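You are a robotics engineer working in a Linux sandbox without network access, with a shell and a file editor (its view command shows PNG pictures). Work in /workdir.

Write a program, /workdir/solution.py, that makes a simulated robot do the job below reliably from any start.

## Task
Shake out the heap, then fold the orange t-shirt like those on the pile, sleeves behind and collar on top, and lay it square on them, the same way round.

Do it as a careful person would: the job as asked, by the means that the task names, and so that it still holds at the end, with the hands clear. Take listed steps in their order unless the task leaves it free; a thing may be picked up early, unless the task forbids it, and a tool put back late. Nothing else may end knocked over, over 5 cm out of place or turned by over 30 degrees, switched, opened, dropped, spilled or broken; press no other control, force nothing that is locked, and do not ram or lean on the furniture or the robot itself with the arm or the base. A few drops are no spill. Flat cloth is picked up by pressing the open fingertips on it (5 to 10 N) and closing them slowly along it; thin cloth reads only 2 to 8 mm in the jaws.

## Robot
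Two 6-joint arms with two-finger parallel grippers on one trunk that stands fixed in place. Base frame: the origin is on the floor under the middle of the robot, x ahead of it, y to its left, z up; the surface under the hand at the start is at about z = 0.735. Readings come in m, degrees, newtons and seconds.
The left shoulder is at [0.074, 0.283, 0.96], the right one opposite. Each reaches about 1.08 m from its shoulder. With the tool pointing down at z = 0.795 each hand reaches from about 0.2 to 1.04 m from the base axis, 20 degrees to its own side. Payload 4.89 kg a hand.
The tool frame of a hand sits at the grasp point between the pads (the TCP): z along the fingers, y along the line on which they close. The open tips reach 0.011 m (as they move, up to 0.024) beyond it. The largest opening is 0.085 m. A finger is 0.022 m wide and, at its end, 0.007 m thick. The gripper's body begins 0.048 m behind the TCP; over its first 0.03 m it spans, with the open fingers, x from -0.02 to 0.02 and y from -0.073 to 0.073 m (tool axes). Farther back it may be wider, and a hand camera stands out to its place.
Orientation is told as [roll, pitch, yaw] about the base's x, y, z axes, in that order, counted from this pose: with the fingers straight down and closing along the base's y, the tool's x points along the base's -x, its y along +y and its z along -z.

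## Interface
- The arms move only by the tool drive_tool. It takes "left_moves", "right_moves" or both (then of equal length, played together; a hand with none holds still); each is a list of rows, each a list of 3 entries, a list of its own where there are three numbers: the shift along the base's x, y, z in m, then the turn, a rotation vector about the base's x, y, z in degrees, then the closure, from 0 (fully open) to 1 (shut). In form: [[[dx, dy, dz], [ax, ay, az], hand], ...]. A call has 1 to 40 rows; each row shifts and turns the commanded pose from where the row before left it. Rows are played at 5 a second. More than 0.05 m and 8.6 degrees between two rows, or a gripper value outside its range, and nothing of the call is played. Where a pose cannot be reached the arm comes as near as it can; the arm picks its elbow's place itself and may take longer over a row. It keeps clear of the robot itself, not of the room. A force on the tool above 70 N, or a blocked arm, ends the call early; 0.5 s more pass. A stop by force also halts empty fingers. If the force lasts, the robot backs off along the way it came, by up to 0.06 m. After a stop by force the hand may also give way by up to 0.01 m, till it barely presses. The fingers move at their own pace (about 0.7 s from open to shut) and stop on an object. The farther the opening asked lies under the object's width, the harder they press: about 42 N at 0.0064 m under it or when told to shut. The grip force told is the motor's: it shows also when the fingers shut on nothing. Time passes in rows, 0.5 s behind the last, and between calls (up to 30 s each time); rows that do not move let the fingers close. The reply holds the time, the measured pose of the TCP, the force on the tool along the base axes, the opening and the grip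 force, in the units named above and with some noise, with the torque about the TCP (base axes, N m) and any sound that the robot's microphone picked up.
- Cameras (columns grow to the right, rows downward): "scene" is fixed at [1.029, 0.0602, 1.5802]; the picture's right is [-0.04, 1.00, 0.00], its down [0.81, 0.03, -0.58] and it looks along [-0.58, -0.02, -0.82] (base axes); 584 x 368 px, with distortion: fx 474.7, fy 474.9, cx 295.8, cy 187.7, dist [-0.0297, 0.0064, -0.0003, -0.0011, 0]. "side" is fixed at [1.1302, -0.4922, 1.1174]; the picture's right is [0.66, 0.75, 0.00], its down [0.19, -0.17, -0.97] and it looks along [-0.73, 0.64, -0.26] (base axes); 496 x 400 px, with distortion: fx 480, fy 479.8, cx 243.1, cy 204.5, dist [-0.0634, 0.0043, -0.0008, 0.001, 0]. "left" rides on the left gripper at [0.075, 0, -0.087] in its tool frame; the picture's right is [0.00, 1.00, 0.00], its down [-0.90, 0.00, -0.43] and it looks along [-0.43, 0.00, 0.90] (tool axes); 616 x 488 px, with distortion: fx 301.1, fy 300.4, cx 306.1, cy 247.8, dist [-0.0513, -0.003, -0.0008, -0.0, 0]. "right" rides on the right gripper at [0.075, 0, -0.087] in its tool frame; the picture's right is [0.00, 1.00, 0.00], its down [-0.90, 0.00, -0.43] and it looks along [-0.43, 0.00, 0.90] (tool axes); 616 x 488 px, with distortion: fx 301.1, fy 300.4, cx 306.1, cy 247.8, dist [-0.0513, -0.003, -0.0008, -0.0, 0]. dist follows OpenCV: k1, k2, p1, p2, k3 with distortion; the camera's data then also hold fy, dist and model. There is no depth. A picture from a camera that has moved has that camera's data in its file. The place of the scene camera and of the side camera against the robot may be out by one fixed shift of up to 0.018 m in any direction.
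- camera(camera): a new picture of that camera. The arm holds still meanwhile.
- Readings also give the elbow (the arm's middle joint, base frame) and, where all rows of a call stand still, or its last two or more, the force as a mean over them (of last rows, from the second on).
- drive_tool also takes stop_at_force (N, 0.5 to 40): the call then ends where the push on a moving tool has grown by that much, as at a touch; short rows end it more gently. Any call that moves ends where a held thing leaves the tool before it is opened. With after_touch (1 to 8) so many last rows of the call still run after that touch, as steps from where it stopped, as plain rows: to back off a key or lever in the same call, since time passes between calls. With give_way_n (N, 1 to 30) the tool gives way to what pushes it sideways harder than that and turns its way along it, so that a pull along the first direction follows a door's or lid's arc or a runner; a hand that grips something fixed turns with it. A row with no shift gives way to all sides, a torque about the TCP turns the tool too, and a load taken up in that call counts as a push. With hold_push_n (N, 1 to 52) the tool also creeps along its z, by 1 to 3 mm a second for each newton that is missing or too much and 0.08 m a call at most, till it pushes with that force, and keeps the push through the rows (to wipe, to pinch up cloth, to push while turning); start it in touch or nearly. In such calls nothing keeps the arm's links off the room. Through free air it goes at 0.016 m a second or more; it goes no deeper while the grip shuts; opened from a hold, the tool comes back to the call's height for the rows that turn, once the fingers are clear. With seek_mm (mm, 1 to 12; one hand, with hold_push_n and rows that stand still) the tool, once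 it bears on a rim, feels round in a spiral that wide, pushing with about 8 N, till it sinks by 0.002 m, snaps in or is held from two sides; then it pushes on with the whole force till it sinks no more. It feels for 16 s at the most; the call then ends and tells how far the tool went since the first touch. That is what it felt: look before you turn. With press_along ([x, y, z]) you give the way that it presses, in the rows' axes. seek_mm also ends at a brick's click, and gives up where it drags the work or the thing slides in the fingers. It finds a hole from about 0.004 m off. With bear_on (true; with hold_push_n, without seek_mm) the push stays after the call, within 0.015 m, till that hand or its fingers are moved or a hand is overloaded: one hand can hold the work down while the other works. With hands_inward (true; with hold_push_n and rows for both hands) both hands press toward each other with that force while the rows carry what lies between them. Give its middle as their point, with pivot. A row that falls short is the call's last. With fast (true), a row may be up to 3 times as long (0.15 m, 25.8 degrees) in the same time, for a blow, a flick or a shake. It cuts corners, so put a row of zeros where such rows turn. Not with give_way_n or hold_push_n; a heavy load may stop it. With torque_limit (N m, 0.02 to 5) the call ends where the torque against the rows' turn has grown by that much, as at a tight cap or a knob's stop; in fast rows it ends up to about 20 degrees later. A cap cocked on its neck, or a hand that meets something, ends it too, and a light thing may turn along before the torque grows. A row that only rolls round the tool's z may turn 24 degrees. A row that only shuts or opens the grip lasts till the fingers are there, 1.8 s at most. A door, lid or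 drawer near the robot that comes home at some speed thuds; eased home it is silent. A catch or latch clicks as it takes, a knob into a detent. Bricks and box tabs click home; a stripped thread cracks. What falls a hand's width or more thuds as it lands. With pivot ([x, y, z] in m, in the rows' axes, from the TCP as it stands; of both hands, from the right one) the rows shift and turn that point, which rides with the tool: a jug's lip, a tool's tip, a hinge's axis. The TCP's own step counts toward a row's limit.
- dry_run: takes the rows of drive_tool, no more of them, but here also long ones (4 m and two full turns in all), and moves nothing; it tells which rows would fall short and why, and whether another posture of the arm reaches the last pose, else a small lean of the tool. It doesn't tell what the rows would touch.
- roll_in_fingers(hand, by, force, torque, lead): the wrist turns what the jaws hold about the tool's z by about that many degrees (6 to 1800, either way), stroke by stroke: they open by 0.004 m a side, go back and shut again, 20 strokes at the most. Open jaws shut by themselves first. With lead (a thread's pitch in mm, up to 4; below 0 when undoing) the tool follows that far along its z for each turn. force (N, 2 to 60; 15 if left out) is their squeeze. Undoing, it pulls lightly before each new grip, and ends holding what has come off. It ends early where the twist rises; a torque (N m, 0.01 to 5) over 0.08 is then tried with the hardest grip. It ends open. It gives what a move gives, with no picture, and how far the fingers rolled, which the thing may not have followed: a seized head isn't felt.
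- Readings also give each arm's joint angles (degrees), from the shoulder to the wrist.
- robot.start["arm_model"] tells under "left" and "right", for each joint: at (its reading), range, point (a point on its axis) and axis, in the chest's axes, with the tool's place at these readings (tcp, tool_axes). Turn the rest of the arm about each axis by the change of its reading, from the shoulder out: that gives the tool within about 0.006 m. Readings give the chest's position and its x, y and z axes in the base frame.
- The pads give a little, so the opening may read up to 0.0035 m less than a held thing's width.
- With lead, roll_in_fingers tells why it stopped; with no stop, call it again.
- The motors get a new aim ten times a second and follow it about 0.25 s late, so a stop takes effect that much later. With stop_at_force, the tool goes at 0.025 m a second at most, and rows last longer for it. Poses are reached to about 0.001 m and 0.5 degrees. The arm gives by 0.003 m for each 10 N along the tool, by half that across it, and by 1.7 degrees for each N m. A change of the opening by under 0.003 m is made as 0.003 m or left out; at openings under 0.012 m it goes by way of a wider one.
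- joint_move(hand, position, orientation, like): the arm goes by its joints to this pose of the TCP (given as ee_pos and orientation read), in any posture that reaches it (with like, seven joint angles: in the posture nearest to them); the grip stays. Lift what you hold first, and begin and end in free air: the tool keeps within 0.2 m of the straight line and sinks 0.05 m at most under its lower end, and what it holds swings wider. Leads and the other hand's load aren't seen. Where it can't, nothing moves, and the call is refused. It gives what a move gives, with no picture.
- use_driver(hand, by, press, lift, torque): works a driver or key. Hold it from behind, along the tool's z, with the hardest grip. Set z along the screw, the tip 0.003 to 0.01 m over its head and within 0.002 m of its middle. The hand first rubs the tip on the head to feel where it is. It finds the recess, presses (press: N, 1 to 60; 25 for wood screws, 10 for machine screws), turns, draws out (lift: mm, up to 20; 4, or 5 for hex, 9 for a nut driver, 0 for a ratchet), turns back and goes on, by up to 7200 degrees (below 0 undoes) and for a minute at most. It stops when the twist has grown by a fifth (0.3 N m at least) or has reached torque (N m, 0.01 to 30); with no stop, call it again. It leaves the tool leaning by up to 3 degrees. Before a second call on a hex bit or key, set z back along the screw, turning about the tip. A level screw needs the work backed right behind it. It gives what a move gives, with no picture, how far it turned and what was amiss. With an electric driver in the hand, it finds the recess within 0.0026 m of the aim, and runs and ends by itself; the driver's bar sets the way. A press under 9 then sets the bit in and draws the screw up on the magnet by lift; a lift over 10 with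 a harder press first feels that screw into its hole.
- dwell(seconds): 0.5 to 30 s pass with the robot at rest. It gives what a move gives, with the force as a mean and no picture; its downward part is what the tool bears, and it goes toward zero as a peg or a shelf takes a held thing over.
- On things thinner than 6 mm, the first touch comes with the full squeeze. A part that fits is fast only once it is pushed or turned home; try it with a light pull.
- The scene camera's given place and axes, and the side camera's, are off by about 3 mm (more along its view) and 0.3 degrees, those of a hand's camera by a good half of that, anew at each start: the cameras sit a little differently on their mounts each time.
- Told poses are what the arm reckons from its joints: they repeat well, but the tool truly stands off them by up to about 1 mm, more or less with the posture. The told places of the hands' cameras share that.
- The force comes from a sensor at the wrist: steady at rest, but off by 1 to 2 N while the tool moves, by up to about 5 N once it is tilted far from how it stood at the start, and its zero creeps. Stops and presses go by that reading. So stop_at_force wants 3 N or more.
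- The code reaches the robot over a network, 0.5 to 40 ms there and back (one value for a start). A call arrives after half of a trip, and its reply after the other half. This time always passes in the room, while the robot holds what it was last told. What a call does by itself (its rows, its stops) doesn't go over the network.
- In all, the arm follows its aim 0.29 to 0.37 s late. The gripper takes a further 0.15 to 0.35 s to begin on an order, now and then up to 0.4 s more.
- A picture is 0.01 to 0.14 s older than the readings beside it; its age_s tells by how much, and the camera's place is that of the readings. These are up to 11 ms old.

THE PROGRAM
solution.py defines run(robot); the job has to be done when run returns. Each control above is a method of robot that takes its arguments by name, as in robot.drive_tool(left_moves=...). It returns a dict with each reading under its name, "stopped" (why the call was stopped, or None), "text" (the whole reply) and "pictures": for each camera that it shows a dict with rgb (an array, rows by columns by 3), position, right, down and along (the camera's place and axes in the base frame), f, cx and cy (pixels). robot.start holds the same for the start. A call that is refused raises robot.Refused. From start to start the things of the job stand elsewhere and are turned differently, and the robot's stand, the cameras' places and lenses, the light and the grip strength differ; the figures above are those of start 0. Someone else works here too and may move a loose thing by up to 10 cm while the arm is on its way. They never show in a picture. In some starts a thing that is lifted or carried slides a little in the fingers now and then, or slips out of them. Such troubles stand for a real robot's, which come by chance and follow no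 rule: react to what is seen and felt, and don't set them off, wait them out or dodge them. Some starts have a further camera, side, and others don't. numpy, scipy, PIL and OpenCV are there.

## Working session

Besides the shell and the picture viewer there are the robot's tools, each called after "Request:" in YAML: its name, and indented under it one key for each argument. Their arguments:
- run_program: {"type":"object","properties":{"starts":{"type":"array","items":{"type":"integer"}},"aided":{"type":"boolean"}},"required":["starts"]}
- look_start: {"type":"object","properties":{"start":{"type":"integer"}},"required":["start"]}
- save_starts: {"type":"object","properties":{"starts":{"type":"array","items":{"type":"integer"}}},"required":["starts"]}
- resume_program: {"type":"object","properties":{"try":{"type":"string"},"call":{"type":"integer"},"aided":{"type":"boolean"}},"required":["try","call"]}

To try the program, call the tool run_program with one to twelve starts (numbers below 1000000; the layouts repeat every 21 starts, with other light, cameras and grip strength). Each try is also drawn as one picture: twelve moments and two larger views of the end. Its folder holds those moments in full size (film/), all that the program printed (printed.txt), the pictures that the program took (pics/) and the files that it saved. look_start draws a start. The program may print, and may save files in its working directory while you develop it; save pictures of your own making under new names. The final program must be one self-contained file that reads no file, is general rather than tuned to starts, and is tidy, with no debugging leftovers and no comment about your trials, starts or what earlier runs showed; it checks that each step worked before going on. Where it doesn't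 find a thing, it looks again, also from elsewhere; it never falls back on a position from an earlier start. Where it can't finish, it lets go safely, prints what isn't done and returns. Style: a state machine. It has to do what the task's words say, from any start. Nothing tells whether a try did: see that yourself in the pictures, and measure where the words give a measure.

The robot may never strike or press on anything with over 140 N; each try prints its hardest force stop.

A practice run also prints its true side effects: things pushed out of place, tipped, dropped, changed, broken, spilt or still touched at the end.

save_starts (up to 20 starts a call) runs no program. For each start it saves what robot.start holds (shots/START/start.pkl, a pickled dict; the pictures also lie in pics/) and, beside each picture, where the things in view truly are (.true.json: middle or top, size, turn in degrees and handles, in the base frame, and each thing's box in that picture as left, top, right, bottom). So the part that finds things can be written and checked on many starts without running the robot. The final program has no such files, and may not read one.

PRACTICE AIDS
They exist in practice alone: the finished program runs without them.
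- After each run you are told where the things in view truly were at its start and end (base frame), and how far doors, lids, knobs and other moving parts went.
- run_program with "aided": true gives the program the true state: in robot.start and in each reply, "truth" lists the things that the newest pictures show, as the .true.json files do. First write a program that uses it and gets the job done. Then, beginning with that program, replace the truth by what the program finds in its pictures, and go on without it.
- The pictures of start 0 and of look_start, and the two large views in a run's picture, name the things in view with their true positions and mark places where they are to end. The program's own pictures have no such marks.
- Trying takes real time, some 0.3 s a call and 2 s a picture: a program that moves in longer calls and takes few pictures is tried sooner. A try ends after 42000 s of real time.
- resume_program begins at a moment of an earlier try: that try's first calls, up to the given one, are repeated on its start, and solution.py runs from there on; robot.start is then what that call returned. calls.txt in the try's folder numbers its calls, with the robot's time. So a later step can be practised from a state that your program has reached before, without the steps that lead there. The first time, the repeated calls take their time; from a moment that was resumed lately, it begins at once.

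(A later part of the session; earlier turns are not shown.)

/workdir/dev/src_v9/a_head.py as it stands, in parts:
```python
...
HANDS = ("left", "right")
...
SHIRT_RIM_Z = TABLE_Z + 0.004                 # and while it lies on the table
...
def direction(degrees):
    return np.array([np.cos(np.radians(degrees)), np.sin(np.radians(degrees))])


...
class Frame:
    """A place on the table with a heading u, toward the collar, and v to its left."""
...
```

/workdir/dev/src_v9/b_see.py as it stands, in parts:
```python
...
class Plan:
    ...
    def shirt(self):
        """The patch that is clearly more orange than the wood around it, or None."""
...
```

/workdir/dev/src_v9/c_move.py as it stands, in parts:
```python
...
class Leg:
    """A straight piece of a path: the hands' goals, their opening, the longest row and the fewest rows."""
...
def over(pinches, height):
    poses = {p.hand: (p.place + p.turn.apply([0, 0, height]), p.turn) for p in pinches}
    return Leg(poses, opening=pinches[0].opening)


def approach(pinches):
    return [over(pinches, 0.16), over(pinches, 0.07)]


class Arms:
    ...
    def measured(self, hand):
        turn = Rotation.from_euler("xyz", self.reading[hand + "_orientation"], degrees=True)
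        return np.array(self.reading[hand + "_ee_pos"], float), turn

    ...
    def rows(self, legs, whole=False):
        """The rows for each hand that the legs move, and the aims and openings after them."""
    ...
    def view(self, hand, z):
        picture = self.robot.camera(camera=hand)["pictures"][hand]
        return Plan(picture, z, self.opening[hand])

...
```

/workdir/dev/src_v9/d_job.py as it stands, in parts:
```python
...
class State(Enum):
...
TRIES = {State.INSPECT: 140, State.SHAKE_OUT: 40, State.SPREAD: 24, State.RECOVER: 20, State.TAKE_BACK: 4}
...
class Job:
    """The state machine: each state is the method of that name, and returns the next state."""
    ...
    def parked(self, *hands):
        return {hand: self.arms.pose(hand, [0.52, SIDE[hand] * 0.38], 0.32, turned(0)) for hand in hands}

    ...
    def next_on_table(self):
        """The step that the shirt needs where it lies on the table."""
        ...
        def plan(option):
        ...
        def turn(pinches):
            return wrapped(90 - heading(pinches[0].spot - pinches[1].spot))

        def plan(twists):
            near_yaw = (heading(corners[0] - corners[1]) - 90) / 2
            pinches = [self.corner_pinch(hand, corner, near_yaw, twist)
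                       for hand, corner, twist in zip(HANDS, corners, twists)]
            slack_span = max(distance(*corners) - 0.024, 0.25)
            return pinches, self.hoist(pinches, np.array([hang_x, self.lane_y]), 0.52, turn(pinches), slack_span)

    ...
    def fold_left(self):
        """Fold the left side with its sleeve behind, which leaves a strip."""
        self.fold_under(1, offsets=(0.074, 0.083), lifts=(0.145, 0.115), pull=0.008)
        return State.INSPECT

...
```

Request:
run_program:
  starts: [14707,14714,14702,14705,14708,14710,14711,14712,14713,14717,14718,14719]

```text
start 14707: the program ran to its end; ended at 221 s after 142 calls; force stops 0; side effects: none; picture: runs/061_start14707/film.png
truly, at the start (base frame, m): orange t-shirt middle [0.791, -0.29, 0.767], its own corners (two of the hem, then the upper outer ends) [[0.798, -0.211, 0.736], [0.795, -0.284, 0.736], [0.686, -0.325, 0.736], [0.875, -0.248, 0.736]], the middle of its top edge [0.756, -0.37, 0.74], 21% lying open; folded blue t-shirt middle [0.591, -0.693, 0.766], turned -104.0 degrees; folded grey t-shirt middle [0.59, -0.701, 0.745], turned -105.0 degrees
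truly, at the end (base frame, m): orange t-shirt middle [0.58, -0.687, 0.789], its own corners (two of the hem, then the upper outer ends) [[0.686, -0.683, 0.786], [0.662, -0.734, 0.793], [0.615, -0.679, 0.788], [0.622, -0.72, 0.79]], the middle of its top edge [0.68, -0.72, 0.784], 26% lying open; folded blue t-shirt middle [0.588, -0.691, 0.766], turned -106.0 degrees
The shirt lies folded on the pile.

start 14714: the program ran to its end; ended at 146 s after 91 calls; force stops 0; side effects: none; picture: runs/061_start14714/film.png
truly, at the start (base frame, m): orange t-shirt middle [0.587, 0.037, 0.767], its own corners (two of the hem, then the upper outer ends) [[0.593, 0.116, 0.736], [0.591, 0.043, 0.736], [0.482, 0.001, 0.736], [0.671, 0.08, 0.736]], the middle of its top edge [0.553, -0.043, 0.74], 21% lying open; folded blue t-shirt middle [0.411, -0.433, 0.766], turned -122.0 degrees; folded grey t-shirt middle [0.407, -0.433, 0.745], turned -124.0 degrees
truly, at the end (base frame, m): orange t-shirt middle [0.405, -0.437, 0.791], its own corners (two of the hem, then the upper outer ends) [[0.471, -0.465, 0.78], [0.456, -0.522, 0.779], [0.438, -0.452, 0.796], [0.481, -0.417, 0.782]], the middle of its top edge [0.501, -0.502, 0.778], 28% lying open; folded blue t-shirt middle [0.411, -0.433, 0.766], turned -122.0 degrees; folded grey t-shirt middle [0.407, -0.433, 0.745], turned -124.0 degrees
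The shirt lies folded on the pile.

start 14702: the program ran to its end; ended at 490 s after 294 calls; force stops 0; side effects: none; picture: runs/061_start14702/film.png
truly, at the start (base frame, m): orange t-shirt middle [0.57, -0.034, 0.767], its own corners (two of the hem, then the upper outer ends) [[0.588, 0.044, 0.736], [0.575, -0.028, 0.736], [0.461, -0.053, 0.736], [0.66, -0.003, 0.736]], the middle of its top edge [0.524, -0.107, 0.74], 21% lying open; folded blue t-shirt middle [0.358, -0.414, 0.766], turned -82.0 degrees; folded grey t-shirt middle [0.362, -0.413, 0.745], turned -83.0 degrees
truly, at the end (base frame, m): orange t-shirt middle [0.353, -0.412, 0.789], its own corners (two of the hem, then the upper outer ends) [[0.435, -0.352, 0.78], [0.447, -0.432, 0.782], [0.394, -0.416, 0.799], [0.394, -0.359, 0.796]], the middle of its top edge [0.464, -0.399, 0.778], 26% lying open; folded blue t-shirt middle [0.358, -0.414, 0.766], turned -82.0 degrees; folded grey t-shirt middle [0.362, -0.413, 0.745], turned -83.0 degrees
The folded shirt is not neat enough, going by its front being off the middle.
SHAKE_OUT: the right hand holds no cloth.
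The shirt lies folded on the pile.

start 14705: the program ran to its end; ended at 142 s after 86 calls; force stops 0; side effects: none; picture: runs/061_start14705/film.png
truly, at the start (base frame, m): orange t-shirt middle [0.621, -0.002, 0.767], its own corners (two of the hem, then the upper outer ends) [[0.599, 0.074, 0.736], [0.623, 0.005, 0.736], [0.535, -0.072, 0.736], [0.684, 0.068, 0.736]], the middle of its top edge [0.617, -0.089, 0.74], 21% lying open; folded blue t-shirt middle [0.441, -0.456, 0.766], turned -117.0 degrees; folded grey t-shirt middle [0.438, -0.456, 0.745], turned -118.0 degrees
truly, at the end (base frame, m): orange t-shirt middle [0.436, -0.457, 0.79], its own corners (two of the hem, then the upper outer ends) [[0.539, -0.475, 0.782], [0.492, -0.525, 0.794], [0.505, -0.442, 0.789], [0.465, -0.506, 0.789]], the middle of its top edge [0.537, -0.506, 0.779], 26% lying open; folded blue t-shirt middle [0.441, -0.456, 0.766], turned -117.0 degrees; folded grey t-shirt middle [0.438, -0.456, 0.745], turned -118.0 degrees
The shirt lies folded on the pile.

start 14708: the program ran to its end; ended at 187 s after 116 calls; force stops 0; side effects: none; picture: runs/061_start14708/film.png
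truly, at the start (base frame, m): orange t-shirt middle [0.726, 0.048, 0.767], its own corners (two of the hem, then the upper outer ends) [[0.725, 0.127, 0.736], [0.73, 0.054, 0.736], [0.626, 0.002, 0.736], [0.805, 0.099, 0.736]], the middle of its top edge [0.7, -0.035, 0.74], 20% lying open; folded blue t-shirt middle [0.534, -0.225, 0.766], turned -77.0 degrees; folded grey t-shirt middle [0.538, -0.223, 0.745], turned -79.0 degrees
truly, at the end (base frame, m): orange t-shirt middle [0.526, -0.225, 0.79], its own corners (two of the hem, then the upper outer ends) [[0.611, -0.166, 0.782], [0.613, -0.247, 0.784], [0.581, -0.218, 0.792], [0.567, -0.19, 0.787]], the middle of its top edge [0.632, -0.175, 0.778], 27% lying open; folded blue t-shirt middle [0.534, -0.225, 0.766], turned -77.0 degrees; folded grey t-shirt middle [0.538, -0.223, 0.745], turned -79.0 degrees
FOLD_LEFT: a move fell short (out of reach).
FOLD_LEFT: a move fell short (out of reach).
FOLD_LEFT: a move fell short (out of reach).
The shirt lies folded on the pile.

start 14710: the program ran to its end; ended at 165 s after 106 calls; force stops 0; side effects: none; picture: runs/061_start14710/film.png
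truly, at the start (base frame, m): orange t-shirt middle [0.759, -0.094, 0.767], its own corners (two of the hem, then the upper outer ends) [[0.723, -0.023, 0.736], [0.759, -0.086, 0.736], [0.688, -0.179, 0.736], [0.807, -0.013, 0.736]], the middle of its top edge [0.772, -0.18, 0.74], 21% lying open; folded blue t-shirt middle [0.616, -0.439, 0.766], turned -84.0 degrees; folded grey t-shirt middle [0.621, -0.439, 0.745], turned -85.0 degrees
truly, at the end (base frame, m): orange t-shirt middle [0.608, -0.436, 0.792], its own corners (two of the hem, then the upper outer ends) [[0.687, -0.365, 0.789], [0.71, -0.487, 0.78], [0.669, -0.426, 0.782], [0.657, -0.402, 0.782]], the middle of its top edge [0.718, -0.417, 0.778], 27% lying open; folded blue t-shirt middle [0.616, -0.439, 0.766], turned -84.0 degrees; folded grey t-shirt middle [0.621, -0.439, 0.745], turned -85.0 degrees
The shirt lies folded on the pile.

start 14711: the program ran to its end; ended at 162 s after 99 calls; force stops 0; side effects: none; picture: runs/061_start14711/film.png
truly, at the start (base frame, m): orange t-shirt middle [0.563, -0.116, 0.767], its own corners (two of the hem, then the upper outer ends) [[0.573, -0.037, 0.736], [0.567, -0.11, 0.736], [0.456, -0.146, 0.736], [0.648, -0.076, 0.736]], the middle of its top edge [0.525, -0.194, 0.74], 20% lying open
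truly, at the end (base frame, m): orange t-shirt middle [0.404, -0.502, 0.79], its own corners (two of the hem, then the upper outer ends) [[0.466, -0.404, 0.782], [0.51, -0.495, 0.784], [0.43, -0.489, 0.791], [0.435, -0.503, 0.793]], the middle of its top edge [0.498, -0.452, 0.778], 26% lying open; folded blue t-shirt middle [0.409, -0.495, 0.766], turned -66.0 degrees; folded grey t-shirt middle [0.412, -0.501, 0.745], turned -67.0 degrees
The shirt lies folded on the pile.

start 14712: the program ran to its end; ended at 159 s after 106 calls; force stops 0; side effects: none; picture: runs/061_start14712/film.png
truly, at the start (base frame, m): orange t-shirt middle [0.611, -0.178, 0.767], its own corners (two of the hem, then the upper outer ends) [[0.595, -0.1, 0.736], [0.613, -0.171, 0.736], [0.52, -0.24, 0.736], [0.679, -0.113, 0.736]], the middle of its top edge [0.6, -0.264, 0.74], 21% lying open; folded blue t-shirt middle [0.439, -0.522, 0.766], turned -65.0 degrees; folded grey t-shirt middle [0.443, -0.529, 0.745], turned -66.0 degrees
truly, at the end (base frame, m): orange t-shirt middle [0.432, -0.53, 0.79], its own corners (two of the hem, then the upper outer ends) [[0.505, -0.45, 0.781], [0.53, -0.524, 0.782], [0.473, -0.518, 0.797], [0.447, -0.469, 0.786]], the middle of its top edge [0.535, -0.484, 0.778], 26% lying open; folded blue t-shirt middle [0.439, -0.522, 0.766], turned -65.0 degrees; folded grey t-shirt middle [0.443, -0.529, 0.745], turned -66.0 degrees
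The shirt lies folded on the pile.

start 14713: the program ran to its end; ended at 155 s after 98 calls; force stops 0; side effects: none; picture: runs/061_start14713/film.png
truly, at the start (base frame, m): orange t-shirt middle [0.535, -0.016, 0.767], its own corners (two of the hem, then the upper outer ends) [[0.551, 0.061, 0.736], [0.54, -0.011, 0.736], [0.427, -0.039, 0.736], [0.624, 0.017, 0.736]], the middle of its top edge [0.492, -0.092, 0.74], 21% lying open; folded blue t-shirt middle [0.418, -0.387, 0.766], turned -66.0 degrees; folded grey t-shirt middle [0.421, -0.393, 0.745], turned -67.0 degrees
truly, at the end (base frame, m): orange t-shirt middle [0.412, -0.397, 0.789], its own corners (two of the hem, then the upper outer ends) [[0.486, -0.314, 0.781], [0.514, -0.384, 0.784], [0.44, -0.424, 0.806], [0.456, -0.368, 0.783]], the middle of its top edge [0.513, -0.349, 0.778], 27% lying open; folded blue t-shirt middle [0.418, -0.387, 0.766], turned -66.0 degrees; folded grey t-shirt middle [0.421, -0.393, 0.745], turned -67.0 degrees
The shirt lies folded on the pile.

start 14717: the program ran to its end; ended at 139 s after 88 calls; force stops 0; side effects: none; picture: runs/061_start14717/film.png
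truly, at the start (base frame, m): orange t-shirt middle [0.581, 0.082, 0.767], its own corners (two of the hem, then the upper outer ends) [[0.567, 0.16, 0.736], [0.583, 0.089, 0.736], [0.488, 0.022, 0.736], [0.651, 0.145, 0.736]], the middle of its top edge [0.568, -0.004, 0.74], 20% lying open; folded blue t-shirt middle [0.346, -0.361, 0.766], turned -94.0 degrees
truly, at the end (base frame, m): orange t-shirt middle [0.341, -0.363, 0.789], its own corners (two of the hem, then the upper outer ends) [[0.44, -0.322, 0.783], [0.424, -0.396, 0.792], [0.395, -0.364, 0.788], [0.39, -0.324, 0.786]], the middle of its top edge [0.452, -0.361, 0.778], 27% lying open; folded blue t-shirt middle [0.346, -0.361, 0.766], turned -94.0 degrees; folded grey t-shirt middle [0.347, -0.369, 0.745], turned -95.0 degrees
The shirt lies folded on the pile.

start 14718: the program ran to its end; ended at 167 s after 100 calls; force stops 0; side effects: none; picture: runs/061_start14718/film.png
truly, at the start (base frame, m): orange t-shirt middle [0.599, 0.032, 0.767], its own corners (two of the hem, then the upper outer ends) [[0.594, 0.111, 0.736], [0.603, 0.039, 0.736], [0.501, -0.018, 0.736], [0.676, 0.088, 0.736]], the middle of its top edge [0.578, -0.052, 0.74], 21% lying open; folded blue t-shirt middle [0.488, -0.445, 0.766], turned -81.0 degrees; folded grey t-shirt middle [0.492, -0.443, 0.745], turned -83.0 degrees
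truly, at the end (base frame, m): orange t-shirt middle [0.48, -0.446, 0.791], its own corners (two of the hem, then the upper outer ends) [[0.569, -0.397, 0.789], [0.57, -0.457, 0.794], [0.525, -0.397, 0.789], [0.526, -0.447, 0.789]], the middle of its top edge [0.587, -0.427, 0.778], 25% lying open; folded blue t-shirt middle [0.488, -0.445, 0.766], turned -81.0 degrees; folded grey t-shirt middle [0.492, -0.443, 0.745], turned -83.0 degrees
The shirt lies folded on the pile.

start 14719: the program ran to its end; ended at 158 s after 99 calls; force stops 0; side effects: none; picture: runs/061_start14719/film.png
truly, at the start (base frame, m): orange t-shirt middle [0.674, -0.043, 0.767], its own corners (two of the hem, then the upper outer ends) [[0.693, 0.034, 0.736], [0.679, -0.037, 0.736], [0.565, -0.062, 0.736], [0.764, -0.012, 0.736]], the middle of its top edge [0.628, -0.116, 0.74], 20% lying open; folded blue t-shirt middle [0.451, -0.432, 0.766], turned -83.0 degrees; folded grey t-shirt middle [0.455, -0.431, 0.745], turned -84.0 degrees
truly, at the end (base frame, m): orange t-shirt middle [0.452, -0.43, 0.791], its own corners (two of the hem, then the upper outer ends) [[0.538, -0.372, 0.781], [0.548, -0.487, 0.778], [0.499, -0.404, 0.788], [0.491, -0.387, 0.79]], the middle of its top edge [0.564, -0.411, 0.777], 28% lying open; folded blue t-shirt middle [0.451, -0.432, 0.766], turned -83.0 degrees; folded grey t-shirt middle [0.455, -0.431, 0.745], turned -84.0 degrees
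The shirt lies folded on the pile.
```

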